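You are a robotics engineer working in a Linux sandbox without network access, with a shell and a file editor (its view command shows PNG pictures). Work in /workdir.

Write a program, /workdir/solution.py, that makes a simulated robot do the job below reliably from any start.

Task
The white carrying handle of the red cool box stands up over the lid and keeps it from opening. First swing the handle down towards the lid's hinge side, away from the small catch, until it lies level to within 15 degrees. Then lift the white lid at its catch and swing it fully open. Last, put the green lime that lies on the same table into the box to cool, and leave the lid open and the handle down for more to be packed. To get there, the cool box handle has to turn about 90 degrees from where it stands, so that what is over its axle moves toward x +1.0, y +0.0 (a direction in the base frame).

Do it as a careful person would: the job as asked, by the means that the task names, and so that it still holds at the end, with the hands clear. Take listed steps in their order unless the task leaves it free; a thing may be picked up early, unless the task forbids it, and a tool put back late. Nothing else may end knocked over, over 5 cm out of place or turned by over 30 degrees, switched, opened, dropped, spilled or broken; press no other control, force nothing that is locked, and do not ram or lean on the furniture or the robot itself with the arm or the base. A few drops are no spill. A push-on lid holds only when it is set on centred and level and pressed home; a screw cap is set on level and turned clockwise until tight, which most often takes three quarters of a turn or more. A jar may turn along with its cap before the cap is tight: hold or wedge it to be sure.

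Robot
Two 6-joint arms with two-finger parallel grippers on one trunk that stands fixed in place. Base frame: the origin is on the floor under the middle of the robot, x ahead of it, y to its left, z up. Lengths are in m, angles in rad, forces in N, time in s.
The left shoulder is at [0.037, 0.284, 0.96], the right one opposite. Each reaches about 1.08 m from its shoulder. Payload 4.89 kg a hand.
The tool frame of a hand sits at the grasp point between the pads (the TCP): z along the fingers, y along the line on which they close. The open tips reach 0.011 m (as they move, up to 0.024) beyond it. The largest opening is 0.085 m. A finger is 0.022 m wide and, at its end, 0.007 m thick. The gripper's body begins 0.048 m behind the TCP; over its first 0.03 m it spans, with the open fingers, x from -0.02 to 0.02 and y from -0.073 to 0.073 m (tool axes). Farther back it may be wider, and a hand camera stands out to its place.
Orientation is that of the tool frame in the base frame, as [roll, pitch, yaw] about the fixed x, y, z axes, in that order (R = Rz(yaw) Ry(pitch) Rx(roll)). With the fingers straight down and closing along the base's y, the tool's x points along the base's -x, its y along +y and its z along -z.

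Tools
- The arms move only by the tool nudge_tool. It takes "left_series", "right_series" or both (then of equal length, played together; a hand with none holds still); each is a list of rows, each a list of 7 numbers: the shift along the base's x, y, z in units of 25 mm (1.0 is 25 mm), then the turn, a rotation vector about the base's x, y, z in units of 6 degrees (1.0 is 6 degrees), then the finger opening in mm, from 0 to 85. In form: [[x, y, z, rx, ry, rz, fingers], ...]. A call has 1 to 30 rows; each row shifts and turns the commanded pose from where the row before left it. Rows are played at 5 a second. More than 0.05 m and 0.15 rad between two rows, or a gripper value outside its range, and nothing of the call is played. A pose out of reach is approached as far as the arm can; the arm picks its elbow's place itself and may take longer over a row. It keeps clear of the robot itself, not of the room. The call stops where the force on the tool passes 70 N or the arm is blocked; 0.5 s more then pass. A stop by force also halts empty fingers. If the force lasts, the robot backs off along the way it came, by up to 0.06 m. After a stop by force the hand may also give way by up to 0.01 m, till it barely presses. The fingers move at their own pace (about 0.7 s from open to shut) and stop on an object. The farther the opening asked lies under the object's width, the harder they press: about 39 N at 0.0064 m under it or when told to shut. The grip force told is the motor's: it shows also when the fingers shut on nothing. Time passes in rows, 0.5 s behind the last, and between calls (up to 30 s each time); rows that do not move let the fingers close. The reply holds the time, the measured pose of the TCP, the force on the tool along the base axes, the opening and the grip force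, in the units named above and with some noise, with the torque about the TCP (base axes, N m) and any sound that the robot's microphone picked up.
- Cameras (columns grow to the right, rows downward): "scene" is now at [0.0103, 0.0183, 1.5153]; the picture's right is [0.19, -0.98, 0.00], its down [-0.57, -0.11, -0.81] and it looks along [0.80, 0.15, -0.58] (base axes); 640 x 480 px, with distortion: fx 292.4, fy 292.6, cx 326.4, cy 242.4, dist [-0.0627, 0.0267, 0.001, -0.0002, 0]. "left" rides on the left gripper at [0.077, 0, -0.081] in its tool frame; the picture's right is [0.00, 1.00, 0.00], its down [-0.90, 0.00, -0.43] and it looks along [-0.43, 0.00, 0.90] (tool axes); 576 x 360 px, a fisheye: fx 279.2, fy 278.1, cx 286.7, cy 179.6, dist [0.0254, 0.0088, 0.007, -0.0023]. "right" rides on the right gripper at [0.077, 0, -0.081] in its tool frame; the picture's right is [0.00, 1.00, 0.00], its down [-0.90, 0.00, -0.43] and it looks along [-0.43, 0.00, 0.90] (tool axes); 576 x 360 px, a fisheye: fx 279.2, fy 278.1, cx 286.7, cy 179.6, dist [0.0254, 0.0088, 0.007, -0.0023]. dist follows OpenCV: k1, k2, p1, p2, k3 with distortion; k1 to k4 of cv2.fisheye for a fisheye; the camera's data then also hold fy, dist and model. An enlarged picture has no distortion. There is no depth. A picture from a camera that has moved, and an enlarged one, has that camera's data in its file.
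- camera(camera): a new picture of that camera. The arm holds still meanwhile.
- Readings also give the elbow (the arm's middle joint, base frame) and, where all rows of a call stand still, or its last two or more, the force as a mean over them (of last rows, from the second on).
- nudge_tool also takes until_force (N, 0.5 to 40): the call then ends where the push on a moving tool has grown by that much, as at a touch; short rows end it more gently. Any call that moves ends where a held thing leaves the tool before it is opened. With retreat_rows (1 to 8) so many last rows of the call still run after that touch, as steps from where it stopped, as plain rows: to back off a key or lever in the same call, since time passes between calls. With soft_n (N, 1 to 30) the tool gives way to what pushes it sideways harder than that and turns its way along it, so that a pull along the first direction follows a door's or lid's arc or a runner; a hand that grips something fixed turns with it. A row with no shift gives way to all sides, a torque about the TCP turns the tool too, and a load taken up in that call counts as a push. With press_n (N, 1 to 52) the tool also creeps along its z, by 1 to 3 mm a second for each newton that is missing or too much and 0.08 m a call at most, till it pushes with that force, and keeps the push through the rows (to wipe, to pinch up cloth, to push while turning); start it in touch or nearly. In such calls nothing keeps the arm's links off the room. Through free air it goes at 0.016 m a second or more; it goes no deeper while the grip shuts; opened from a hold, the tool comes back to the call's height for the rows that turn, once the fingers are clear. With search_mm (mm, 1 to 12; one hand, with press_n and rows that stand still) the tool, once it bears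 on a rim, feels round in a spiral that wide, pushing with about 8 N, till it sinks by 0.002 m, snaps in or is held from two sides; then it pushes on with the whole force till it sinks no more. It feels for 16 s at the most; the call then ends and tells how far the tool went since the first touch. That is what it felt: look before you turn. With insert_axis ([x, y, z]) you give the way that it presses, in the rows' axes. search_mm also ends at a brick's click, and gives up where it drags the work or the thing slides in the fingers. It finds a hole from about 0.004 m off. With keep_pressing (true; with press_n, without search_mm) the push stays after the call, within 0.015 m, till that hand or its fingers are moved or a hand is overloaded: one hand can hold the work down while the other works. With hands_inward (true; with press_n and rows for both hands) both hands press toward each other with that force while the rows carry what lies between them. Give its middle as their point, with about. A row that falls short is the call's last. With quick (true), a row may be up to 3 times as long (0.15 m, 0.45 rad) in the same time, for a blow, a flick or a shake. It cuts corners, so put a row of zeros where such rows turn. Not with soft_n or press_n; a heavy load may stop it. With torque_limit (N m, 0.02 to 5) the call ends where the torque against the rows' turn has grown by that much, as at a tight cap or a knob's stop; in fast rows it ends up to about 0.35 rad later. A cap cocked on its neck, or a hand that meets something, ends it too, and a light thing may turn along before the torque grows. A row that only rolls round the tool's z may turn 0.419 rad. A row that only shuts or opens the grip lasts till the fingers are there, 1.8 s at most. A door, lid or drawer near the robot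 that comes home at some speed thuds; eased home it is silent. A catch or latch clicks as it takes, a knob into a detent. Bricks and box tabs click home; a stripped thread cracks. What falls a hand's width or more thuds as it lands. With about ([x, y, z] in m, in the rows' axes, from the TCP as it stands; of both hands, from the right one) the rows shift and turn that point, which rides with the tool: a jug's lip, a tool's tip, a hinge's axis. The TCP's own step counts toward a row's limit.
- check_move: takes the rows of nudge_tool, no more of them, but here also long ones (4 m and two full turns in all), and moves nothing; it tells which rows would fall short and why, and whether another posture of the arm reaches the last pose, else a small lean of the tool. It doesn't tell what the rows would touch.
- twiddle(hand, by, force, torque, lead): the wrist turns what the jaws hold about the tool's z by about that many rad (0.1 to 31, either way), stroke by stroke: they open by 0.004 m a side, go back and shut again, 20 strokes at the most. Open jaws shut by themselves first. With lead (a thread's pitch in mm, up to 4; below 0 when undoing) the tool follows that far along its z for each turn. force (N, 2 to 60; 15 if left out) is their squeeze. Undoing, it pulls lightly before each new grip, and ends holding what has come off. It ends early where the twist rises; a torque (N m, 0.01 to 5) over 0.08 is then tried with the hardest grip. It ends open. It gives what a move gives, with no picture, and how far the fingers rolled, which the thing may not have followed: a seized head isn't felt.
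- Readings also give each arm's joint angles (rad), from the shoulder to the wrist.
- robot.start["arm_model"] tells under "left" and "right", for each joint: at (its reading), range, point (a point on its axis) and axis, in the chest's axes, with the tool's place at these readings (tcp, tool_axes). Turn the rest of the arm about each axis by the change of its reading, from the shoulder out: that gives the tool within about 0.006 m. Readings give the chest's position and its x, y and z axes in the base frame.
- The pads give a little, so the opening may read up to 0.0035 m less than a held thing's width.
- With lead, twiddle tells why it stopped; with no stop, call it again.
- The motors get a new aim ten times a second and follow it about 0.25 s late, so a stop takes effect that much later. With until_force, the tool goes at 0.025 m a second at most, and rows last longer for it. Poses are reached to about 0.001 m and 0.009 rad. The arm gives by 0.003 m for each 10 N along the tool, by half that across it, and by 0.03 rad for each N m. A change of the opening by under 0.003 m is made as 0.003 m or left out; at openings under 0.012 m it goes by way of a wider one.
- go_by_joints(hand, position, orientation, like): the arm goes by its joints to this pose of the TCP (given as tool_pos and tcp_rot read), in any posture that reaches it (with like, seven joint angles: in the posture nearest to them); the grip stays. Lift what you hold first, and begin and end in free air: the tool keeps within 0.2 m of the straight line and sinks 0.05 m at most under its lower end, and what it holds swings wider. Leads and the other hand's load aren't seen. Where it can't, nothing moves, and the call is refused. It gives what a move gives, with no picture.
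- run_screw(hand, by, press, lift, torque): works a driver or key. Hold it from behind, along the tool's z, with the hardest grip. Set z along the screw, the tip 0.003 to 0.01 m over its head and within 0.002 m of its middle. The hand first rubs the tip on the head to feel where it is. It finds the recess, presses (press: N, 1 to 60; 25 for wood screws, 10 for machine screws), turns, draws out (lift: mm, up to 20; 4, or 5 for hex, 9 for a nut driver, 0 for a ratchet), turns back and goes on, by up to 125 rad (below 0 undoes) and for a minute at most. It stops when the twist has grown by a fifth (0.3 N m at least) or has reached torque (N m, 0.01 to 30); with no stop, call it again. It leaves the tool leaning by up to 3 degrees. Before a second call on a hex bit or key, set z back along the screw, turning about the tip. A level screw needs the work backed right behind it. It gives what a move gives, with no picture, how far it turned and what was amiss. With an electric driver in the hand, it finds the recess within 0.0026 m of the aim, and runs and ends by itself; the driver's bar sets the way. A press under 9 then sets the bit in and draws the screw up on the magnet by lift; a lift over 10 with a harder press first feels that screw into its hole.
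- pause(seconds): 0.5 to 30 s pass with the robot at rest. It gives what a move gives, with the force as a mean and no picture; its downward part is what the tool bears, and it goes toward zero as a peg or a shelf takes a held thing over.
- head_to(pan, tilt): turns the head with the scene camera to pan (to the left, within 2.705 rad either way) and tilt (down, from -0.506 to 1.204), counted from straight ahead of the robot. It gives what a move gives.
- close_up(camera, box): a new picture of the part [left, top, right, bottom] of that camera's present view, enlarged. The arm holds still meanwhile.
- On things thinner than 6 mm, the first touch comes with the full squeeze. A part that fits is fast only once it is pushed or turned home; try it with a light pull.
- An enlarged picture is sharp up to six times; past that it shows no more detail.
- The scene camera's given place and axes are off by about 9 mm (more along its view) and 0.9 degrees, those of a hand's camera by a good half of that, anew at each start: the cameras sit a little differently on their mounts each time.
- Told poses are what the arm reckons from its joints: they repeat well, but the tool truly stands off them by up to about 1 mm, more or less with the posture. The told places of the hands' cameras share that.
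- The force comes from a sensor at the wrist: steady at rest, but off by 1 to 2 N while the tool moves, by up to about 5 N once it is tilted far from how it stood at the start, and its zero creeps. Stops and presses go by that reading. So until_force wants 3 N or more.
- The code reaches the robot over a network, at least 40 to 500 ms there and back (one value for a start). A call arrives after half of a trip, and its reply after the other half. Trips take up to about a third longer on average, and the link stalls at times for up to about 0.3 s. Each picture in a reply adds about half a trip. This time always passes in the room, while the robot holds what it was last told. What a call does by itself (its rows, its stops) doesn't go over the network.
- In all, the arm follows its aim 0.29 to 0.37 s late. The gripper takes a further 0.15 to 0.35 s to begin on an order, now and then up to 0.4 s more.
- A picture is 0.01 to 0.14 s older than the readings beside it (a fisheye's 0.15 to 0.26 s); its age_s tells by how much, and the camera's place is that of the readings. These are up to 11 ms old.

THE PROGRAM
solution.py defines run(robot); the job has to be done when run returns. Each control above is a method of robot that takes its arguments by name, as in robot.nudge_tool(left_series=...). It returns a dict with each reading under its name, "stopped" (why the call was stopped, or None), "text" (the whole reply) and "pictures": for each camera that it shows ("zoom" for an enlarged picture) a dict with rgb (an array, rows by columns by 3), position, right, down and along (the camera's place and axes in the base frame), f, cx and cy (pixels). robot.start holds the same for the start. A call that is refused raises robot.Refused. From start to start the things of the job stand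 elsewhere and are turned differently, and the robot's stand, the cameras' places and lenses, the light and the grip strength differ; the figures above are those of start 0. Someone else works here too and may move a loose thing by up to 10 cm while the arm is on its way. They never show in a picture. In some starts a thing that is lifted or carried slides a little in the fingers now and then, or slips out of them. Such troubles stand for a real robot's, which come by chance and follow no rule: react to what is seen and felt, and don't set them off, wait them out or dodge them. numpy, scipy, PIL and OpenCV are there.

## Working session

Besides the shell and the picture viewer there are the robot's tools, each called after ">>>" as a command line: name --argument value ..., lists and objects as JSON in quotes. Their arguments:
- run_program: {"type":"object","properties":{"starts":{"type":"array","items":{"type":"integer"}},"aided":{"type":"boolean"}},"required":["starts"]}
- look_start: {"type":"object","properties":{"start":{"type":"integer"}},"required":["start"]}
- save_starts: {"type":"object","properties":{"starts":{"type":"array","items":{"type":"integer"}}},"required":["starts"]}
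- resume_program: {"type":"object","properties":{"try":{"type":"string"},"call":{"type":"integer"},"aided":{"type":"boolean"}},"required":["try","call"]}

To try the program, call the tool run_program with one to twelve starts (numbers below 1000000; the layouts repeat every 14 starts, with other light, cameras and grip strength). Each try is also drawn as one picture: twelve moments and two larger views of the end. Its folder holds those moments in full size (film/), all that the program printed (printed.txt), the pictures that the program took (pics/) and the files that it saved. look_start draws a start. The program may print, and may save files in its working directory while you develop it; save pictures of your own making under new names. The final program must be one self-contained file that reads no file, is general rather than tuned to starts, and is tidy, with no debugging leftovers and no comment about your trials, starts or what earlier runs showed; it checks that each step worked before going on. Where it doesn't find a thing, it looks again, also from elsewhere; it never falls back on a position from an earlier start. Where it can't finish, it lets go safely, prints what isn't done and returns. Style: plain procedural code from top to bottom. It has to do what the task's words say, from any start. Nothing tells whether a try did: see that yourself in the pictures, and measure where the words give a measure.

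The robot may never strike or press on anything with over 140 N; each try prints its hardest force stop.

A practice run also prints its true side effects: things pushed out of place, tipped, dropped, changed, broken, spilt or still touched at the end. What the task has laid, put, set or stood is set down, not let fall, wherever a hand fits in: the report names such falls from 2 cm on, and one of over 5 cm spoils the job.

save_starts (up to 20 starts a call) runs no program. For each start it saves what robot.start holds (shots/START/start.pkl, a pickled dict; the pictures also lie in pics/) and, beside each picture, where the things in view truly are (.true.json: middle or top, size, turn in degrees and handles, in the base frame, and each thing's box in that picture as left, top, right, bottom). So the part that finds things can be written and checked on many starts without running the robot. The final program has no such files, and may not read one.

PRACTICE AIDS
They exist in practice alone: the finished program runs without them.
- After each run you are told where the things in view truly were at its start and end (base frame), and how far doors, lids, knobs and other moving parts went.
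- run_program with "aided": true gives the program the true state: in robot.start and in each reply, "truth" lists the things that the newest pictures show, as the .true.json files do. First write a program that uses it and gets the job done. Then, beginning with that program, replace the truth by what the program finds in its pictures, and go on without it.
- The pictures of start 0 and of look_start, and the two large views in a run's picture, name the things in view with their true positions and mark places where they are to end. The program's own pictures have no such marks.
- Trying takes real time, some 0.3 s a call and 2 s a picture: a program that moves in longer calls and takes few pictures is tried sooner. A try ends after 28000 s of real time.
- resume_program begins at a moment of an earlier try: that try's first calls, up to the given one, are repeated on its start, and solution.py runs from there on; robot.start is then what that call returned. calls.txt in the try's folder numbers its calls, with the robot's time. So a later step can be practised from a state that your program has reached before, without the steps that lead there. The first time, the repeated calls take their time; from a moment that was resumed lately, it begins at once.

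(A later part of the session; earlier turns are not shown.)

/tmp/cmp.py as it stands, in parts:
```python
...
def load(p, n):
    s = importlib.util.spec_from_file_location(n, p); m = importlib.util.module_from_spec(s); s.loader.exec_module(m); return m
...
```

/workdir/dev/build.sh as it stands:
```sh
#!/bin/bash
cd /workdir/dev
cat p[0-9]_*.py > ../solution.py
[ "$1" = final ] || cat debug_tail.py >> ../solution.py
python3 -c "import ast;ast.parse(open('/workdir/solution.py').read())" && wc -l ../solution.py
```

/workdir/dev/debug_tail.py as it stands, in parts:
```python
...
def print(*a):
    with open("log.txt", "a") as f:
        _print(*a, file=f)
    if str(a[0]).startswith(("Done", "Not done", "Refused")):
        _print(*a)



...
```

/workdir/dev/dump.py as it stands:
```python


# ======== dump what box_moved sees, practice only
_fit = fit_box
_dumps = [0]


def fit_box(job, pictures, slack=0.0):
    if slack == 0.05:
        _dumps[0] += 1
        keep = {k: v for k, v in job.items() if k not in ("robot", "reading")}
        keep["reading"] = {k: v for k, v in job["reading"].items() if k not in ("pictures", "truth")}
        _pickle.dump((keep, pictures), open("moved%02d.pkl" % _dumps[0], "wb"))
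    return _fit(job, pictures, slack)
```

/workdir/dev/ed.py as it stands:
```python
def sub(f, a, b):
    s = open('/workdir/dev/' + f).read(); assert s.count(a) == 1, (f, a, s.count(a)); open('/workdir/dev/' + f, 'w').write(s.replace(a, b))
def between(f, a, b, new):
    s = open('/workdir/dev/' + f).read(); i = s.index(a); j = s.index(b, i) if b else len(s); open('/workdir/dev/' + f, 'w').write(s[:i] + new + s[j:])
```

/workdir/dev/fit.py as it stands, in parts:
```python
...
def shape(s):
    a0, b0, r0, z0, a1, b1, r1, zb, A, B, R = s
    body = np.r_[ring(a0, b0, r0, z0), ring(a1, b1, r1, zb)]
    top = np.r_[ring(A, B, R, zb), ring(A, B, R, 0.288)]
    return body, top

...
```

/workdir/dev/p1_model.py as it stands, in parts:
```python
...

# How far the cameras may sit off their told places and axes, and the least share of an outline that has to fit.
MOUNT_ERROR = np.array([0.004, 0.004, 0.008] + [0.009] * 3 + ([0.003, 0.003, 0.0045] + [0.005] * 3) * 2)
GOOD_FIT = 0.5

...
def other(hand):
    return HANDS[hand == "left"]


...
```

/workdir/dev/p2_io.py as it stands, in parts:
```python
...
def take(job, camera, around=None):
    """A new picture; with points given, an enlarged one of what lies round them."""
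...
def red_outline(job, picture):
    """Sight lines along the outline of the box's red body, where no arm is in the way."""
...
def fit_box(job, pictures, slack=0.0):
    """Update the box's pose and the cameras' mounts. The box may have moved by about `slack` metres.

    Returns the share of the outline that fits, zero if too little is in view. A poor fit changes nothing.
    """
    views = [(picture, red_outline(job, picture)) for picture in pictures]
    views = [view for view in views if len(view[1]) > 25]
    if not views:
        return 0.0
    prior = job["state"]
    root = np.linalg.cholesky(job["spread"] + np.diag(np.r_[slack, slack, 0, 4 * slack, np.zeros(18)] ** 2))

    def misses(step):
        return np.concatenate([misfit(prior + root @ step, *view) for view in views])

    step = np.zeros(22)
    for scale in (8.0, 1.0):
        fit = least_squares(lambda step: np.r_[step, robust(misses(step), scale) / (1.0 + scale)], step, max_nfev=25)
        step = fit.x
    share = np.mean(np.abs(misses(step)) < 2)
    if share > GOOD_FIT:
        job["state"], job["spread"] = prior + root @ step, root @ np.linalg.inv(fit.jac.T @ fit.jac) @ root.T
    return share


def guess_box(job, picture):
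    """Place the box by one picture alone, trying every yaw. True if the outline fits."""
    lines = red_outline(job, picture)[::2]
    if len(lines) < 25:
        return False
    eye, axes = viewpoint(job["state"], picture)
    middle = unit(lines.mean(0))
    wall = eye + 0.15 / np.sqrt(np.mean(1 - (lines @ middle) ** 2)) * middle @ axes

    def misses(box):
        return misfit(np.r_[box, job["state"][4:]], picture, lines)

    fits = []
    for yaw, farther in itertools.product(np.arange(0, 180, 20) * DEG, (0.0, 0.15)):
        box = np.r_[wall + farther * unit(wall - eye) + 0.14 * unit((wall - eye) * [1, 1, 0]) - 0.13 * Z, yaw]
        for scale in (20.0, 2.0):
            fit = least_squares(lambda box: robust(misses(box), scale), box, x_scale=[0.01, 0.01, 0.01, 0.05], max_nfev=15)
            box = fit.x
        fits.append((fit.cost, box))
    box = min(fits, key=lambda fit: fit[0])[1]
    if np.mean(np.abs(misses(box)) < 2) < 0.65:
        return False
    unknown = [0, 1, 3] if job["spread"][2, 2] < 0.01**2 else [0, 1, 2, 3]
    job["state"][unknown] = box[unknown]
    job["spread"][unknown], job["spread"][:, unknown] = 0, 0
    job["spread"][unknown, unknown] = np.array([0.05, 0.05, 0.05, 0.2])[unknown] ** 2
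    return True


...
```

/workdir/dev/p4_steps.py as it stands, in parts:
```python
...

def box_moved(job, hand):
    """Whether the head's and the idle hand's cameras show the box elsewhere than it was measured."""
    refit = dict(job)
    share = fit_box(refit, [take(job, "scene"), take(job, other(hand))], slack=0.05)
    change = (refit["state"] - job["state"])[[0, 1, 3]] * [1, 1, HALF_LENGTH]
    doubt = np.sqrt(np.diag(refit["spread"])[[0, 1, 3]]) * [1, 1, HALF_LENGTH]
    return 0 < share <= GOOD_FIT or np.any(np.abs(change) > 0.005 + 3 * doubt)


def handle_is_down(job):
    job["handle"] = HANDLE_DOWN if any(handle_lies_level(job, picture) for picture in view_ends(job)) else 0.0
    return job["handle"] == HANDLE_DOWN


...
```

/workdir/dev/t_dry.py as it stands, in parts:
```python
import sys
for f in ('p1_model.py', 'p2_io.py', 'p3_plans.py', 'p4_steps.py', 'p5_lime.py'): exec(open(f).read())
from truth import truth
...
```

View /tmp/m.png

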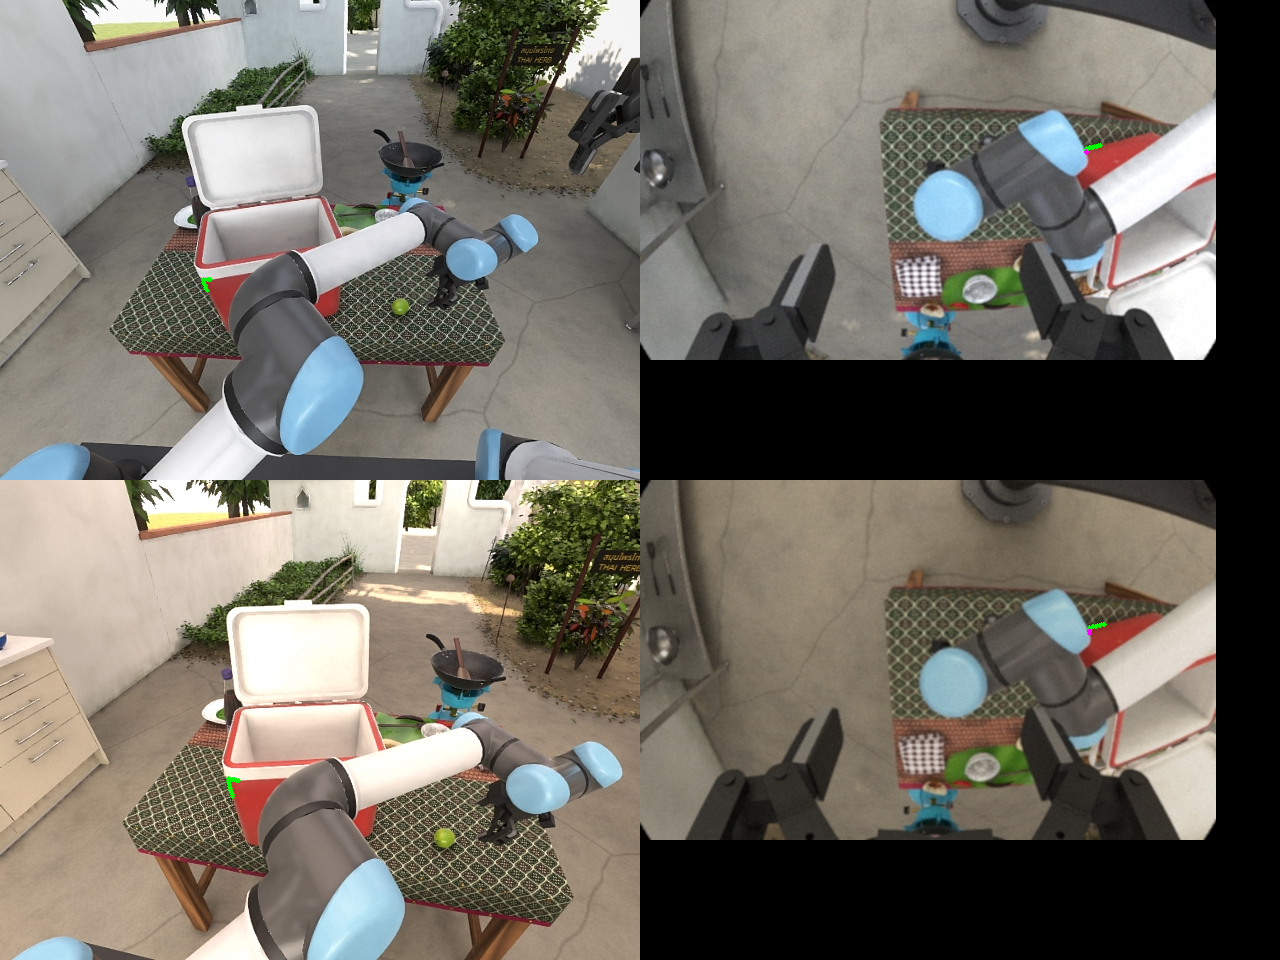

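```bash
cd /workdir/dev; cat > t_moved2.py <<'EOF'
import glob, pickle, sys, numpy as np, os
os.environ["OMP_NUM_THREADS"] = "1"
from multiprocessing import Pool
src = ''.join(open(f).read() for f in sorted(glob.glob('/workdir/dev/p[0-9]_*.py')))
g = {}; exec(src, g)
def one(f):
    job, pics = pickle.load(open(f, 'rb'))
    if not any(len(g['red_outline'](job, p)) > 25 for p in pics): return f, None
    out = []
    rng = np.random.default_rng(abs(hash(f)) % 1000)
    for size in (0, 0.003, 0.008, 0.012, 0.02, 0.05, 0.1):
        a = rng.uniform(0, 6.28)
        j = dict(job); j["state"] = job["state"] + np.r_[size * np.cos(a), size * np.sin(a), np.zeros(20)]
        out.append([g['fit_box'](dict(j), pics, s) for s in (0.0, 0.05)])
    return f, np.array(out)
with Pool(6) as p: res = p.map(one, sorted(glob.glob('/workdir/runs/024_*/moved*.pkl')))
R = np.array([r for _, r in res if r is not None])
print(len(res), 'views,', len(R), 'with enough outline')
print('unmoved: least share %.2f, largest gain %.2f' % (R[:, 0, 0].min(), (R[:, 0, 1] - R[:, 0, 0]).max()))
for k, size in enumerate((0, 3, 8, 12, 20, 50, 100)):
    print(size, 'mm: flagged', np.mean((R[:, k, 0] < 0.3) | (R[:, k, 1] > R[:, k, 0] + 0.15)).round(2), 'median here', np.median(R[:, k, 0]).round(2))
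EOF
nproc; python3 t_moved2.py
```

```text
2
49 views, 47 with enough outline
unmoved: least share 0.67, largest gain 0.00
0 mm: flagged 0.0 median here 0.95
3 mm: flagged 0.0 median here 0.95
8 mm: flagged 0.62 median here 0.74
12 mm: flagged 0.98 median here 0.47
20 mm: flagged 1.0 median here 0.27
50 mm: flagged 1.0 median here 0.06
100 mm: flagged 1.0 median here 0.03
```

```bash
cd /workdir/dev; python3 - <<'EOF'
import sys; sys.path.insert(0, '/workdir/dev')
from ed import sub, between
between('p4_steps.py', 'def box_moved', 'def handle_is_down', '''def box_moved(job, hand):
    """Whether the head's and the idle hand's cameras show the box elsewhere than it was measured."""
    pictures = [take(job, "scene"), take(job, other(hand))]
    if not any(len(red_outline(job, picture)) > LEAST_OUTLINE for picture in pictures):
        return False
    here, elsewhere = (fit_box(dict(job), pictures, slack) for slack in (0.0, 0.05))
    return here < 0.3 or elsewhere > here + 0.1


''')
sub('p2_io.py', "if len(view[1]) > 25]", "if len(view[1]) > LEAST_OUTLINE]")
sub('p2_io.py', "    if len(lines) < 25:", "    if len(lines) < LEAST_OUTLINE:")
sub('p1_model.py', '''# How far the cameras may sit off their told places and axes, and the least share of an outline that has to fit.
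''', '''# How far the cameras may sit off their told places and axes; the points an outline needs, and the share that has to fit.
''')
sub('p1_model.py', "GOOD_FIT = 0.5", "LEAST_OUTLINE, GOOD_FIT = 25, 0.5")
EOF
./build.sh && cat faults.py >> ../solution.py
```

```text
1135 ../solution.py
```

>>> run_program --starts '[70,72,89,77,79]' --aided true

```text
start 70: the program ran to its end; ended at 387 s after 186 calls; force stops 0; side effects: none; picture: runs/025_start70/film.png
truly, at the start (base frame, m): cool box handle middle [0.576, 0.195, 1.124], turned to 0.0 degrees (shut -96.0, open 96.0); cool box lid middle [0.575, 0.192, 1.075], turned to -0.0 degrees (shut 0.0, open 105.0); lime middle [0.654, -0.297, 0.773], turned -150.0 degrees; cool box middle [0.576, 0.192, 0.894], turned -91.0 degrees
truly, at the end (base frame, m): cool box handle middle [0.712, 0.192, 0.974], turned to -96.0 degrees (shut -96.0, open 96.0); cool box lid middle [0.774, 0.189, 1.157], turned to 105.0 degrees (shut 0.0, open 105.0); lime middle [0.532, 0.185, 0.8], turned 2.0 degrees; cool box middle [0.576, 0.192, 0.894], turned -91.0 degrees
truly, parts that move: cool box handle turns from -96 (shut) to 96 (open) degrees: 0 at the start, -96 to 0 on the way, -96 at the end; cool box lid turns from 0 (shut) to 105 (open) degrees: -0 at the start, -0 to 105 on the way, 105 at the end
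Done: the handle is down, the lid is open and the lime is in the box.

start 72: the program ran to its end; ended at 432 s after 179 calls; force stops 0; side effects: none; picture: runs/025_start72/film.png
truly, at the start (base frame, m): cool box handle middle [0.664, 0.173, 1.124], turned to 0.0 degrees (shut -96.0, open 96.0); cool box lid middle [0.664, 0.171, 1.075], turned to -0.0 degrees (shut 0.0, open 105.0); lime middle [0.564, -0.3, 0.773], turned 84.0 degrees; cool box middle [0.665, 0.171, 0.894], turned -71.0 degrees
truly, at the end (base frame, m): cool box handle middle [0.792, 0.219, 0.974], turned to -96.0 degrees (shut -96.0, open 96.0); cool box lid middle [0.852, 0.237, 1.157], turned to 105.0 degrees (shut 0.0, open 105.0); lime middle [0.649, 0.157, 0.799], turned 87.0 degrees; cool box middle [0.665, 0.171, 0.894], turned -71.0 degrees
truly, parts that move: cool box handle turns from -96 (shut) to 96 (open) degrees: 0 at the start, -96 to 0 on the way, -96 at the end; cool box lid turns from 0 (shut) to 105 (open) degrees: -0 at the start, -0 to 105 on the way, 105 at the end
Done: the handle is down, the lid is open and the lime is in the box.

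start 89: the program ran to its end; ended at 483 s after 180 calls; force stops 0; side effects: none; picture: runs/025_start89/film.png
truly, at the start (base frame, m): cool box handle middle [0.619, 0.235, 1.124], turned to 0.0 degrees (shut -96.0, open 96.0); cool box lid middle [0.618, 0.232, 1.075], turned to -0.0 degrees (shut 0.0, open 105.0); lime middle [0.566, -0.144, 0.773], turned 38.0 degrees; cool box middle [0.619, 0.232, 0.894], turned -89.0 degrees
truly, at the end (base frame, m): cool box handle middle [0.755, 0.236, 0.974], turned to -96.0 degrees (shut -96.0, open 96.0); cool box lid middle [0.817, 0.234, 1.157], turned to 105.0 degrees (shut 0.0, open 105.0); lime middle [0.59, 0.162, 0.799], turned 122.0 degrees; cool box middle [0.619, 0.232, 0.894], turned -89.0 degrees
truly, parts that move: cool box handle turns from -96 (shut) to 96 (open) degrees: 0 at the start, -96 to 0 on the way, -96 at the end; cool box lid turns from 0 (shut) to 105 (open) degrees: -0 at the start, -0 to 105 on the way, 105 at the end
Done: the handle is down, the lid is open and the lime is in the box.

start 77: the program ran to its end; ended at 414 s after 190 calls; force stops 0; side effects: none; picture: runs/025_start77/film.png
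truly, at the start (base frame, m): cool box handle middle [0.55, 0.011, 1.124], turned to 0.0 degrees (shut -96.0, open 96.0); cool box lid middle [0.549, 0.008, 1.075], turned to -0.0 degrees (shut 0.0, open 105.0); lime middle [0.548, -0.289, 0.773], turned -177.0 degrees; cool box middle [0.55, 0.008, 0.894], turned -91.0 degrees
truly, at the end (base frame, m): cool box handle middle [0.687, 0.009, 0.974], turned to -96.0 degrees (shut -96.0, open 96.0); cool box lid middle [0.75, 0.006, 1.157], turned to 105.0 degrees (shut 0.0, open 105.0); lime middle [0.532, 0.026, 0.799], turned -125.0 degrees; cool box middle [0.551, 0.008, 0.894], turned -91.0 degrees
truly, parts that move: cool box handle turns from -96 (shut) to 96 (open) degrees: 0 at the start, -96 to 0 on the way, -96 at the end; cool box lid turns from 0 (shut) to 105 (open) degrees: -0 at the start, -0 to 105 on the way, 105 at the end
Done: the handle is down, the lid is open and the lime is in the box.

start 79: the program ran to its end; ended at 414 s after 180 calls; force stops 0; side effects: none; picture: runs/025_start79/film.png
truly, at the start (base frame, m): cool box handle middle [0.586, 0.218, 1.124], turned to 0.0 degrees (shut -96.0, open 96.0); cool box lid middle [0.585, 0.215, 1.075], turned to -0.0 degrees (shut 0.0, open 105.0); lime middle [0.476, -0.198, 0.773], turned 68.0 degrees; cool box middle [0.586, 0.215, 0.894], turned -92.0 degrees
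truly, at the end (base frame, m): cool box handle middle [0.722, 0.213, 0.974], turned to -96.0 degrees (shut -96.0, open 96.0); cool box lid middle [0.784, 0.209, 1.157], turned to 105.0 degrees (shut 0.0, open 105.0); lime middle [0.549, 0.15, 0.799], turned 92.0 degrees; cool box middle [0.586, 0.215, 0.894], turned -92.0 degrees
truly, parts that move: cool box handle turns from -96 (shut) to 96 (open) degrees: 0 at the start, -96 to 0 on the way, -96 at the end; cool box lid turns from 0 (shut) to 105 (open) degrees: -0 at the start, -0 to 105 on the way, 105 at the end
Done: the handle is down, the lid is open and the lime is in the box.
```

```bash
cd /workdir; for r in runs/025_start*; do echo "== $r $(grep FAULT $r/log.txt) surveys $(grep -c '^guess_box' $r/log.txt)"; grep -E "stopped|leant|check_move|\['|box_moved -> True|SLIP|slipped" $r/log.txt | grep -vE "until_force': 3.5.*force on the tool changed" | cut -c1-200; done; cd dev; ./build.sh final; md5sum ../solution.py; grep -nE "debug|truth|trial|FAULT|pickle" ../solution.py; awk 'length>126' ../solution.py
```

```text
== runs/025_start70 FAULT ('box', 3, [0.0, 0.08, 0, 0.0]) surveys 4
box_moved -> True   {'cool box handle': -96.0, 'cool box lid': 105.0} (0.3s)
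== runs/025_start72 FAULT ('box', 3, [0.07, 0.04, 0, 0.0]) surveys 4
box_moved -> True   {'cool box handle': -96.0, 'cool box lid': 105.0} (0.2s)
== runs/025_start77 FAULT ('box', 1, [0.07, 0.05, 0, 0.2]) surveys 4
box_moved -> True   {'cool box handle': 0.0, 'cool box lid': -0.0} (0.3s)
== runs/025_start79 FAULT ('box', 2, [0.0, 0.09, 0, 0.0]) surveys 4
box_moved -> True   {'cool box handle': -96.0, 'cool box lid': -0.0} (0.3s)
== runs/025_start89 FAULT ('box', 3, [0.02, 0.06, 0, 0.0]) surveys 4
box_moved -> True   {'cool box handle': -96.0, 'cool box lid': 105.0} (0.2s)
1052 ../solution.py
bf96722e00bca878d637f3e8b8f9c9eb  ../solution.py
```

>>> run_program --starts '[20006,20007,20008,20009,20010,20011,20012,20013,20014,20015,20018,20019]'

```text
start 20006: the program ran to its end; ended at 303 s after 153 calls; force stops 0; side effects: none; picture: runs/026_start20006/film.png
truly, at the start (base frame, m): cool box handle middle [0.576, 0.195, 1.124], turned to 0.0 degrees (shut -96.0, open 96.0); cool box lid middle [0.575, 0.192, 1.075], turned to -0.0 degrees (shut 0.0, open 105.0); lime middle [0.654, -0.297, 0.773], turned -150.0 degrees; cool box middle [0.576, 0.192, 0.894], turned -91.0 degrees
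truly, at the end (base frame, m): cool box handle middle [0.712, 0.192, 0.974], turned to -96.0 degrees (shut -96.0, open 96.0); cool box lid middle [0.774, 0.189, 1.157], turned to 105.0 degrees (shut 0.0, open 105.0); lime middle [0.523, 0.19, 0.799], turned -28.0 degrees; cool box middle [0.576, 0.192, 0.894], turned -91.0 degrees
truly, parts that move: cool box handle turns from -96 (shut) to 96 (open) degrees: 0 at the start, -96 to 0 on the way, -96 at the end; cool box lid turns from 0 (shut) to 105 (open) degrees: -0 at the start, -0 to 105 on the way, 105 at the end
Done: the handle is down, the lid is open and the lime is in the box.

start 20007: the program ran to its end; ended at 316 s after 152 calls; force stops 0; side effects: none; picture: runs/026_start20007/film.png
truly, at the start (base frame, m): cool box handle middle [0.556, 0.21, 1.124], turned to 0.0 degrees (shut -96.0, open 96.0); cool box lid middle [0.555, 0.207, 1.075], turned to -0.0 degrees (shut 0.0, open 105.0); lime middle [0.761, -0.291, 0.773], turned -129.0 degrees; cool box middle [0.556, 0.207, 0.894], turned -79.0 degrees
truly, at the end (base frame, m): cool box handle middle [0.689, 0.235, 0.974], turned to -96.0 degrees (shut -96.0, open 96.0); cool box lid middle [0.751, 0.245, 1.157], turned to 105.0 degrees (shut 0.0, open 105.0); lime middle [0.498, 0.205, 0.799], turned 8.0 degrees; cool box middle [0.556, 0.207, 0.894], turned -79.0 degrees
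truly, parts that move: cool box handle turns from -96 (shut) to 96 (open) degrees: 0 at the start, -96 to 0 on the way, -96 at the end; cool box lid turns from 0 (shut) to 105 (open) degrees: -0 at the start, -0 to 105 on the way, 105 at the end
Done: the handle is down, the lid is open and the lime is in the box.

start 20008: the program ran to its end; ended at 323 s after 147 calls; force stops 0; side effects: none; picture: runs/026_start20008/film.png
truly, at the start (base frame, m): cool box handle middle [0.664, 0.173, 1.124], turned to 0.0 degrees (shut -96.0, open 96.0); cool box lid middle [0.664, 0.171, 1.075], turned to -0.0 degrees (shut 0.0, open 105.0); lime middle [0.564, -0.3, 0.773], turned 84.0 degrees; cool box middle [0.665, 0.171, 0.894], turned -71.0 degrees
truly, at the end (base frame, m): cool box handle middle [0.793, 0.219, 0.974], turned to -96.0 degrees (shut -96.0, open 96.0); cool box lid middle [0.853, 0.237, 1.157], turned to 105.0 degrees (shut 0.0, open 105.0); lime middle [0.641, 0.12, 0.799], turned 81.0 degrees; cool box middle [0.666, 0.171, 0.894], turned -71.0 degrees
truly, parts that move: cool box handle turns from -96 (shut) to 96 (open) degrees: 0 at the start, -96 to 0 on the way, -96 at the end; cool box lid turns from 0 (shut) to 105 (open) degrees: -0 at the start, -0 to 105 on the way, 105 at the end
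Done: the handle is down, the lid is open and the lime is in the box.

start 20009: the program ran to its end; ended at 349 s after 152 calls; force stops 0; side effects: none; picture: runs/026_start20009/film.png
truly, at the start (base frame, m): cool box handle middle [0.532, 0.145, 1.124], turned to 0.0 degrees (shut -96.0, open 96.0); cool box lid middle [0.53, 0.143, 1.075], turned to -0.0 degrees (shut 0.0, open 105.0); lime middle [0.637, -0.129, 0.773], turned 64.0 degrees; cool box middle [0.531, 0.143, 0.894], turned -105.0 degrees
truly, at the end (base frame, m): cool box handle middle [0.664, 0.11, 0.974], turned to -96.0 degrees (shut -96.0, open 96.0); cool box lid middle [0.724, 0.091, 1.157], turned to 105.0 degrees (shut 0.0, open 105.0); lime middle [0.506, 0.143, 0.799], turned 161.0 degrees; cool box middle [0.532, 0.143, 0.894], turned -105.0 degrees
truly, parts that move: cool box handle turns from -96 (shut) to 96 (open) degrees: 0 at the start, -96 to 0 on the way, -96 at the end; cool box lid turns from 0 (shut) to 105 (open) degrees: -0 at the start, -0 to 105 on the way, 105 at the end
Done: the handle is down, the lid is open and the lime is in the box.

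start 20010: the program ran to its end; ended at 323 s after 153 calls; force stops 0; side effects: none; picture: runs/026_start20010/film.png
truly, at the start (base frame, m): cool box handle middle [0.603, 0.228, 1.124], turned to 0.0 degrees (shut -96.0, open 96.0); cool box lid middle [0.606, 0.227, 1.075], turned to -0.0 degrees (shut 0.0, open 105.0); lime middle [0.753, -0.18, 0.773], turned 166.0 degrees; cool box middle [0.606, 0.228, 0.894], turned -4.0 degrees
truly, at the end (base frame, m): cool box handle middle [0.614, 0.365, 0.974], turned to -96.0 degrees (shut -96.0, open 96.0); cool box lid middle [0.621, 0.427, 1.157], turned to 105.0 degrees (shut 0.0, open 105.0); lime middle [0.608, 0.182, 0.8], turned 40.0 degrees; cool box middle [0.606, 0.229, 0.894], turned -4.0 degrees
truly, parts that move: cool box handle turns from -96 (shut) to 96 (open) degrees: 0 at the start, -96 to 0 on the way, -96 at the end; cool box lid turns from 0 (shut) to 105 (open) degrees: -0 at the start, -0 to 105 on the way, 105 at the end
Done: the handle is down, the lid is open and the lime is in the box.

start 20011: the program ran to its end; ended at 373 s after 148 calls; force stops 0; side effects: none; picture: runs/026_start20011/film.png
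truly, at the start (base frame, m): cool box handle middle [0.619, 0.235, 1.124], turned to 0.0 degrees (shut -96.0, open 96.0); cool box lid middle [0.618, 0.232, 1.075], turned to -0.0 degrees (shut 0.0, open 105.0); lime middle [0.566, -0.144, 0.773], turned 38.0 degrees; cool box middle [0.619, 0.232, 0.894], turned -89.0 degrees
truly, at the end (base frame, m): cool box handle middle [0.755, 0.236, 0.974], turned to -96.0 degrees (shut -96.0, open 96.0); cool box lid middle [0.817, 0.234, 1.157], turned to 105.0 degrees (shut 0.0, open 105.0); lime middle [0.594, 0.173, 0.799], turned 117.0 degrees; cool box middle [0.619, 0.232, 0.894], turned -89.0 degrees
truly, parts that move: cool box handle turns from -96 (shut) to 96 (open) degrees: 0 at the start, -96 to 0 on the way, -96 at the end; cool box lid turns from 0 (shut) to 105 (open) degrees: -0 at the start, -0 to 105 on the way, 105 at the end
Done: the handle is down, the lid is open and the lime is in the box.

start 20012: the program ran to its end; ended at 321 s after 143 calls; force stops 0; side effects: none; picture: runs/026_start20012/film.png
truly, at the start (base frame, m): cool box handle middle [0.622, 0.195, 1.124], turned to 0.0 degrees (shut -96.0, open 96.0); cool box lid middle [0.622, 0.193, 1.075], turned to -0.0 degrees (shut 0.0, open 105.0); lime middle [0.569, -0.195, 0.773], turned 131.0 degrees; cool box middle [0.623, 0.193, 0.894], turned -75.0 degrees
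truly, at the end (base frame, m): cool box handle middle [0.755, 0.232, 0.974], turned to -96.0 degrees (shut -96.0, open 96.0); cool box lid middle [0.816, 0.246, 1.157], turned to 105.0 degrees (shut 0.0, open 105.0); lime middle [0.609, 0.155, 0.799], turned -41.0 degrees; cool box middle [0.625, 0.193, 0.894], turned -75.0 degrees
truly, parts that move: cool box handle turns from -96 (shut) to 96 (open) degrees: 0 at the start, -96 to 0 on the way, -96 at the end; cool box lid turns from 0 (shut) to 105 (open) degrees: -0 at the start, -0 to 105 on the way, 105 at the end
Done: the handle is down, the lid is open and the lime is in the box.

start 20013: the program ran to its end; ended at 329 s after 150 calls; force stops 0; side effects: none; picture: runs/026_start20013/film.png
truly, at the start (base frame, m): cool box handle middle [0.55, 0.011, 1.124], turned to 0.0 degrees (shut -96.0, open 96.0); cool box lid middle [0.549, 0.008, 1.075], turned to -0.0 degrees (shut 0.0, open 105.0); lime middle [0.548, -0.289, 0.773], turned -177.0 degrees; cool box middle [0.55, 0.008, 0.894], turned -91.0 degrees
truly, at the end (base frame, m): cool box handle middle [0.686, 0.009, 0.974], turned to -96.0 degrees (shut -96.0, open 96.0); cool box lid middle [0.749, 0.005, 1.157], turned to 105.0 degrees (shut 0.0, open 105.0); lime middle [0.532, 0.028, 0.799], turned -113.0 degrees; cool box middle [0.55, 0.008, 0.894], turned -91.0 degrees
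truly, parts that move: cool box handle turns from -96 (shut) to 96 (open) degrees: 0 at the start, -96 to 0 on the way, -96 at the end; cool box lid turns from 0 (shut) to 105 (open) degrees: -0 at the start, -0 to 105 on the way, 105 at the end
Done: the handle is down, the lid is open and the lime is in the box.

start 20014: the program ran to its end; ended at 578 s after 244 calls; force stops 0; side effects: none; picture: runs/026_start20014/film.png
truly, at the start (base frame, m): cool box handle middle [0.64, 0.236, 1.124], turned to 0.0 degrees (shut -96.0, open 96.0); cool box lid middle [0.64, 0.234, 1.075], turned to -0.0 degrees (shut 0.0, open 105.0); lime middle [0.555, -0.325, 0.773], turned 59.0 degrees; cool box middle [0.641, 0.234, 0.894], turned -71.0 degrees
truly, at the end (base frame, m): cool box handle middle [0.769, 0.282, 0.974], turned to -96.0 degrees (shut -96.0, open 96.0); cool box lid middle [0.829, 0.3, 1.157], turned to 105.0 degrees (shut 0.0, open 105.0); lime middle [0.555, -0.325, 0.773], turned 59.0 degrees; cool box middle [0.642, 0.234, 0.894], turned -71.0 degrees
truly, parts that move: cool box handle turns from -96 (shut) to 96 (open) degrees: 0 at the start, -96 to 0 on the way, -96 at the end; cool box lid turns from 0 (shut) to 105 (open) degrees: -0 at the start, -0 to 105 on the way, 105 at the end
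Not done: the lime is not in the box.

start 20015: the program ran to its end; ended at 369 s after 150 calls; force stops 0; side effects: none; picture: runs/026_start20015/film.png
truly, at the start (base frame, m): cool box handle middle [0.586, 0.218, 1.124], turned to 0.0 degrees (shut -96.0, open 96.0); cool box lid middle [0.585, 0.215, 1.075], turned to -0.0 degrees (shut 0.0, open 105.0); lime middle [0.476, -0.198, 0.773], turned 68.0 degrees; cool box middle [0.586, 0.215, 0.894], turned -92.0 degrees
truly, at the end (base frame, m): cool box handle middle [0.722, 0.213, 0.974], turned to -96.0 degrees (shut -96.0, open 96.0); cool box lid middle [0.784, 0.209, 1.157], turned to 105.0 degrees (shut 0.0, open 105.0); lime middle [0.553, 0.153, 0.799], turned 91.0 degrees; cool box middle [0.586, 0.215, 0.894], turned -92.0 degrees
truly, parts that move: cool box handle turns from -96 (shut) to 96 (open) degrees: 0 at the start, -96 to 0 on the way, -96 at the end; cool box lid turns from 0 (shut) to 105 (open) degrees: -0 at the start, -0 to 105 on the way, 105 at the end
Done: the handle is down, the lid is open and the lime is in the box.

start 20018: the program ran to its end; ended at 301 s after 145 calls; force stops 0; side effects: none; picture: runs/026_start20018/film.png
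truly, at the start (base frame, m): cool box handle middle [0.597, 0.293, 1.124], turned to 0.0 degrees (shut -96.0, open 96.0); cool box lid middle [0.597, 0.291, 1.075], turned to -0.0 degrees (shut 0.0, open 105.0); lime middle [0.73, -0.165, 0.773], turned -60.0 degrees; cool box middle [0.598, 0.291, 0.894], turned -65.0 degrees
truly, at the end (base frame, m): cool box handle middle [0.72, 0.351, 0.974], turned to -96.0 degrees (shut -96.0, open 96.0); cool box lid middle [0.778, 0.375, 1.157], turned to 105.0 degrees (shut 0.0, open 105.0); cool box middle [0.598, 0.291, 0.894], turned -65.0 degrees
truly, parts that move: cool box handle turns from -96 (shut) to 96 (open) degrees: 0 at the start, -96 to 0 on the way, -96 at the end; cool box lid turns from 0 (shut) to 105 (open) degrees: -0 at the start, -0 to 105 on the way, 105 at the end
Done: the handle is down, the lid is open and the lime is in the box.

start 20019: the program ran to its end; ended at 369 s after 149 calls; force stops 0; side effects: none; picture: runs/026_start20019/film.png
truly, at the start (base frame, m): cool box handle middle [0.489, 0.039, 1.124], turned to 0.0 degrees (shut -96.0, open 96.0); cool box lid middle [0.487, 0.036, 1.075], turned to -0.0 degrees (shut 0.0, open 105.0); lime middle [0.391, -0.317, 0.773], turned 78.0 degrees; cool box middle [0.488, 0.036, 0.894], turned -104.0 degrees
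truly, at the end (base frame, m): cool box handle middle [0.62, 0.005, 0.974], turned to -96.0 degrees (shut -96.0, open 96.0); cool box lid middle [0.68, -0.013, 1.157], turned to 105.0 degrees (shut 0.0, open 105.0); lime middle [0.442, 0.036, 0.799], turned 140.0 degrees; cool box middle [0.488, 0.036, 0.894], turned -104.0 degrees
truly, parts that move: cool box handle turns from -96 (shut) to 96 (open) degrees: 0 at the start, -96 to 0 on the way, -96 at the end; cool box lid turns from 0 (shut) to 105 (open) degrees: -0 at the start, -0 to 105 on the way, 105 at the end
Done: the handle is down, the lid is open and the lime is in the box.
```

```bash
cd /workdir/runs/026_start20014; sed -n '80,150p' calls.txt | tr '\n' ';'; echo; ls pics/*.png | sed 's/.*\///' | tr '\n' ' '; cp /workdir/solution.py /workdir/backup/final_v2.py
```

```text
80 178.2 s camera;81 179.4 s head_to;82 179.4 s camera;83 179.9 s camera;84 180.0 s camera;85 180.4 s check_move;86 182.9 s nudge_tool;87 184.0 s pause;88 184.1 s camera;89 184.2 s camera;90 184.5 s check_move;91 190.0 s nudge_tool;92 191.1 s pause;93 191.1 s camera;94 191.2 s camera;95 191.5 s check_move;96 194.8 s nudge_tool;97 195.9 s pause;98 196.0 s camera;99 196.1 s check_move;100 201.7 s nudge_tool;101 203.3 s camera;102 203.5 s check_move;103 236.7 s nudge_tool;104 242.3 s nudge_tool;105 242.3 s camera;106 242.5 s camera;107 242.9 s check_move;108 248.4 s nudge_tool;109 249.5 s pause;110 249.6 s camera;111 249.7 s check_move;112 253.4 s nudge_tool;113 254.5 s head_to;114 254.5 s camera;115 255.0 s camera;116 255.1 s camera;117 255.4 s check_move;118 258.0 s nudge_tool;119 259.0 s pause;120 259.1 s camera;121 259.2 s camera;122 259.6 s check_move;123 266.3 s nudge_tool;124 270.6 s nudge_tool;125 271.7 s pause;126 271.8 s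 camera;127 271.9 s camera;128 272.1 s check_move;129 276.6 s nudge_tool;130 277.7 s pause;131 277.8 s camera;132 277.9 s check_move;133 284.7 s nudge_tool;134 288.4 s nudge_tool;135 289.8 s camera;136 290.0 s check_move;137 323.2 s nudge_tool;138 328.8 s nudge_tool;139 328.8 s camera;140 328.9 s camera;141 329.4 s check_move;142 334.9 s nudge_tool;143 335.9 s pause;144 336.0 s camera;145 336.1 s check_move;146 339.9 s nudge_tool;147 340.9 s head_to;148 341.0 s camera;149 341.4 s camera;150 341.6 s camera;
000_left.png 000_right.png 000_scene.png 002_scene.png 003_left.png 004_right.png 013_left.png 014_scene.png 015_left.png 016_zoom.png 021_left.png 022_scene.png 027_left.png 035_scene.png 036_right.png 048_left.png 053_scene.png 054_left.png 055_right.png 059_left.png 060_scene.png 065_left.png 066_scene.png 071_left.png 079_scene.png 080_right.png 097_scene.png 099_scene.png 100_left.png 101_right.png 105_left.png 106_scene.png 110_left.png 111_scene.png 115_left.png 119_right.png 124_scene.png 125_right.png 129_left.png 133_scene.png 134_left.png 135_right.png 139_left.png 140_scene.png 145_left.png 146_scene.png 150_left.png 155_right.png 160_scene.png 161_right.png 165_left.png 169_scene.png 170_left.png 171_right.png 175_left.png 176_scene.png 180_left.png 181_scene.png 185_left.png 188_right.png 193_scene.png 194_right.png 198_left.png 202_scene.png 203_left.png 204_right.png 208_left.png 209_scene.png 213_left.png 214_scene.png 218_left.png 221_right.png 226_scene.png 227_right.png 231_left.png 235_scene.png 236_left.png 237_right.png 241_left.png 242_scene.png 247_left.png 248_scene.png 252_left.png 256_right.png 261_scene.png 262_right.png 266_left.png 
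```

View /workdir/runs/026_start20014/film.png

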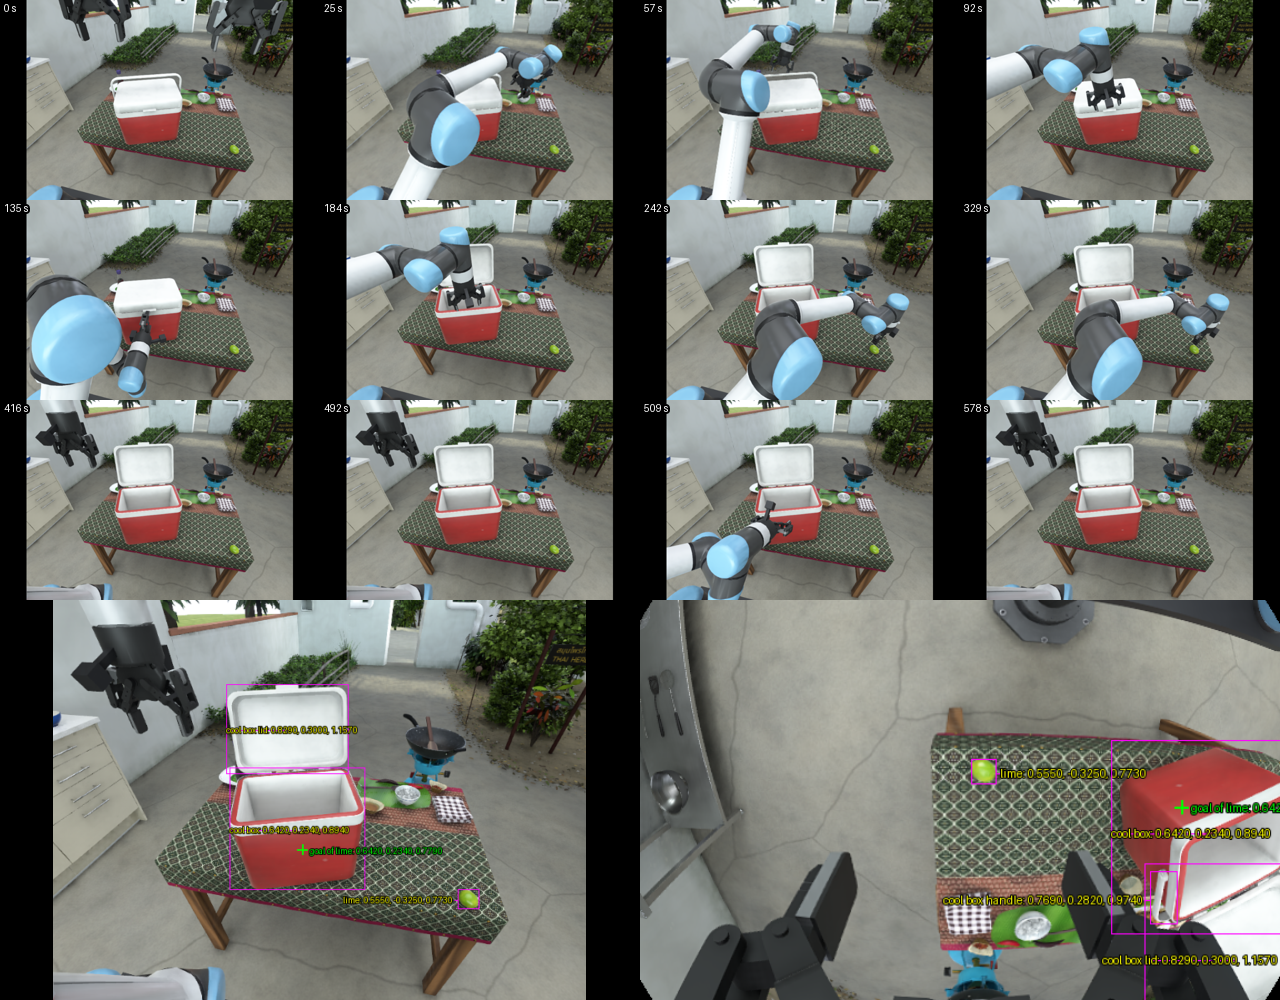

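```bash
cd /workdir/runs/026_start20014/pics; python3 - <<'EOF'
import cv2, numpy as np, glob
src = ''.join(open(f).read() for f in sorted(glob.glob('/workdir/dev/p[0-9]_*.py')))
g = {}; exec(src, g)
row=[]
for f in ('124_scene.png','125_right.png'):
    im=cv2.imread(f); p={"rgb":im[...,::-1].copy()}
    sq=np.ones((5,5),np.uint8)
    red=cv2.morphologyEx(g['red_mask'](p),cv2.MORPH_OPEN,sq)
    lab,th=cv2.connectedComponents(red)[1],cv2.distanceTransform(red,cv2.DIST_L2,3)
    body=np.isin(lab,np.unique(lab[th>max(0.35*th.max(),7)]))
    print(f, th.max(), [(int((lab==k).sum()), round(float(th[lab==k].max()),1)) for k in range(1,lab.max()+1)])
    cv2.drawContours(im,g['outlines'](body.astype(np.uint8)),-1,(0,255,0),1)
    row.append(cv2.copyMakeBorder(im,0,480-im.shape[0],0,640-im.shape[1],cv2.BORDER_CONSTANT))
cv2.imwrite('/tmp/m.png',cv2.resize(np.hstack(row),None,fx=1.4,fy=1.4))
EOF
```

```text
124_scene.png 15.28 [(50, 2.9), (126, 2.9), (1225, 15.3)]
125_right.png 17.19 [(1947, 17.2)]
```

View /tmp/m.png

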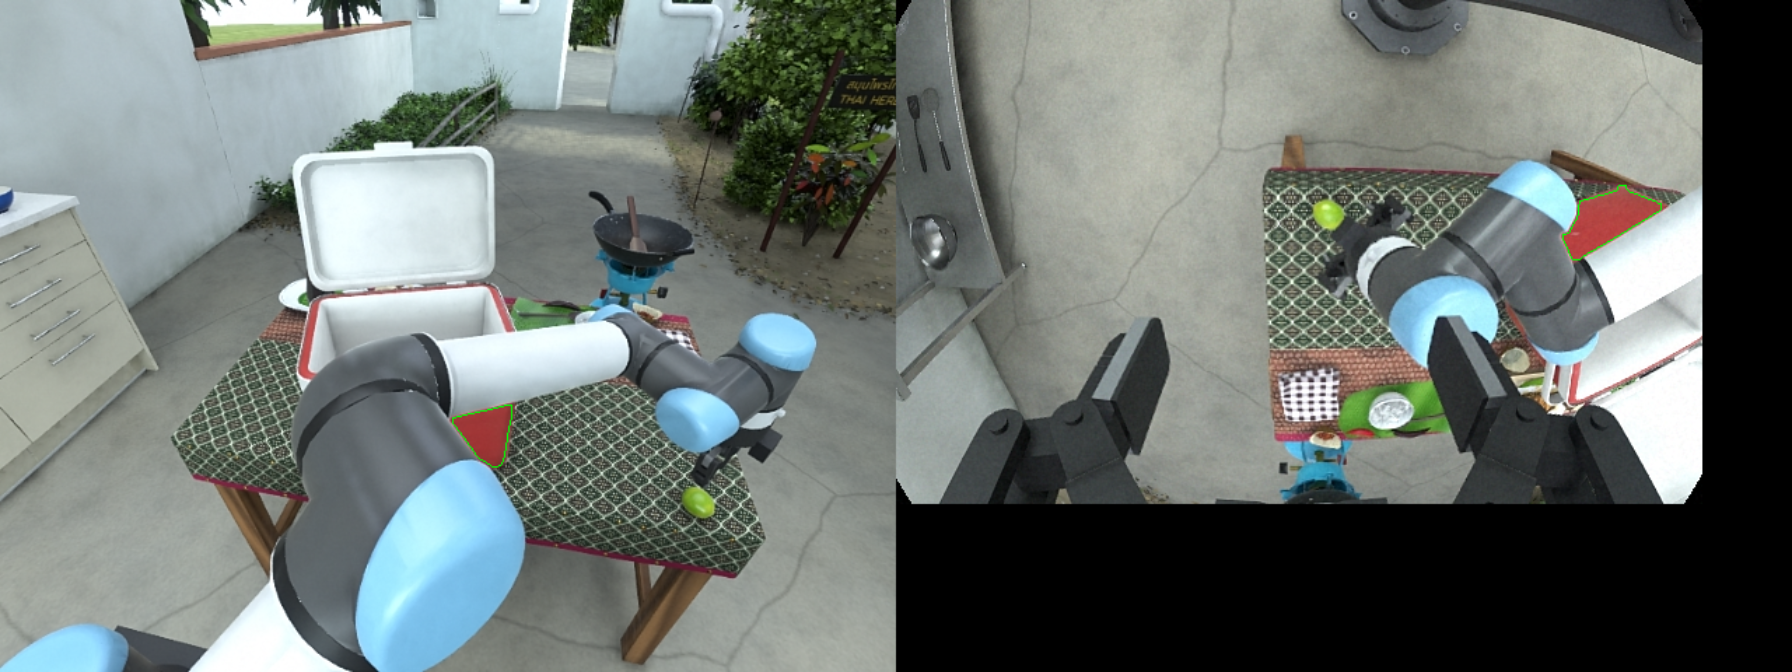

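```bash
cd /workdir/dev; ./build.sh; cat dump.py >> ../solution.py
```

```text
1135 ../solution.py
```

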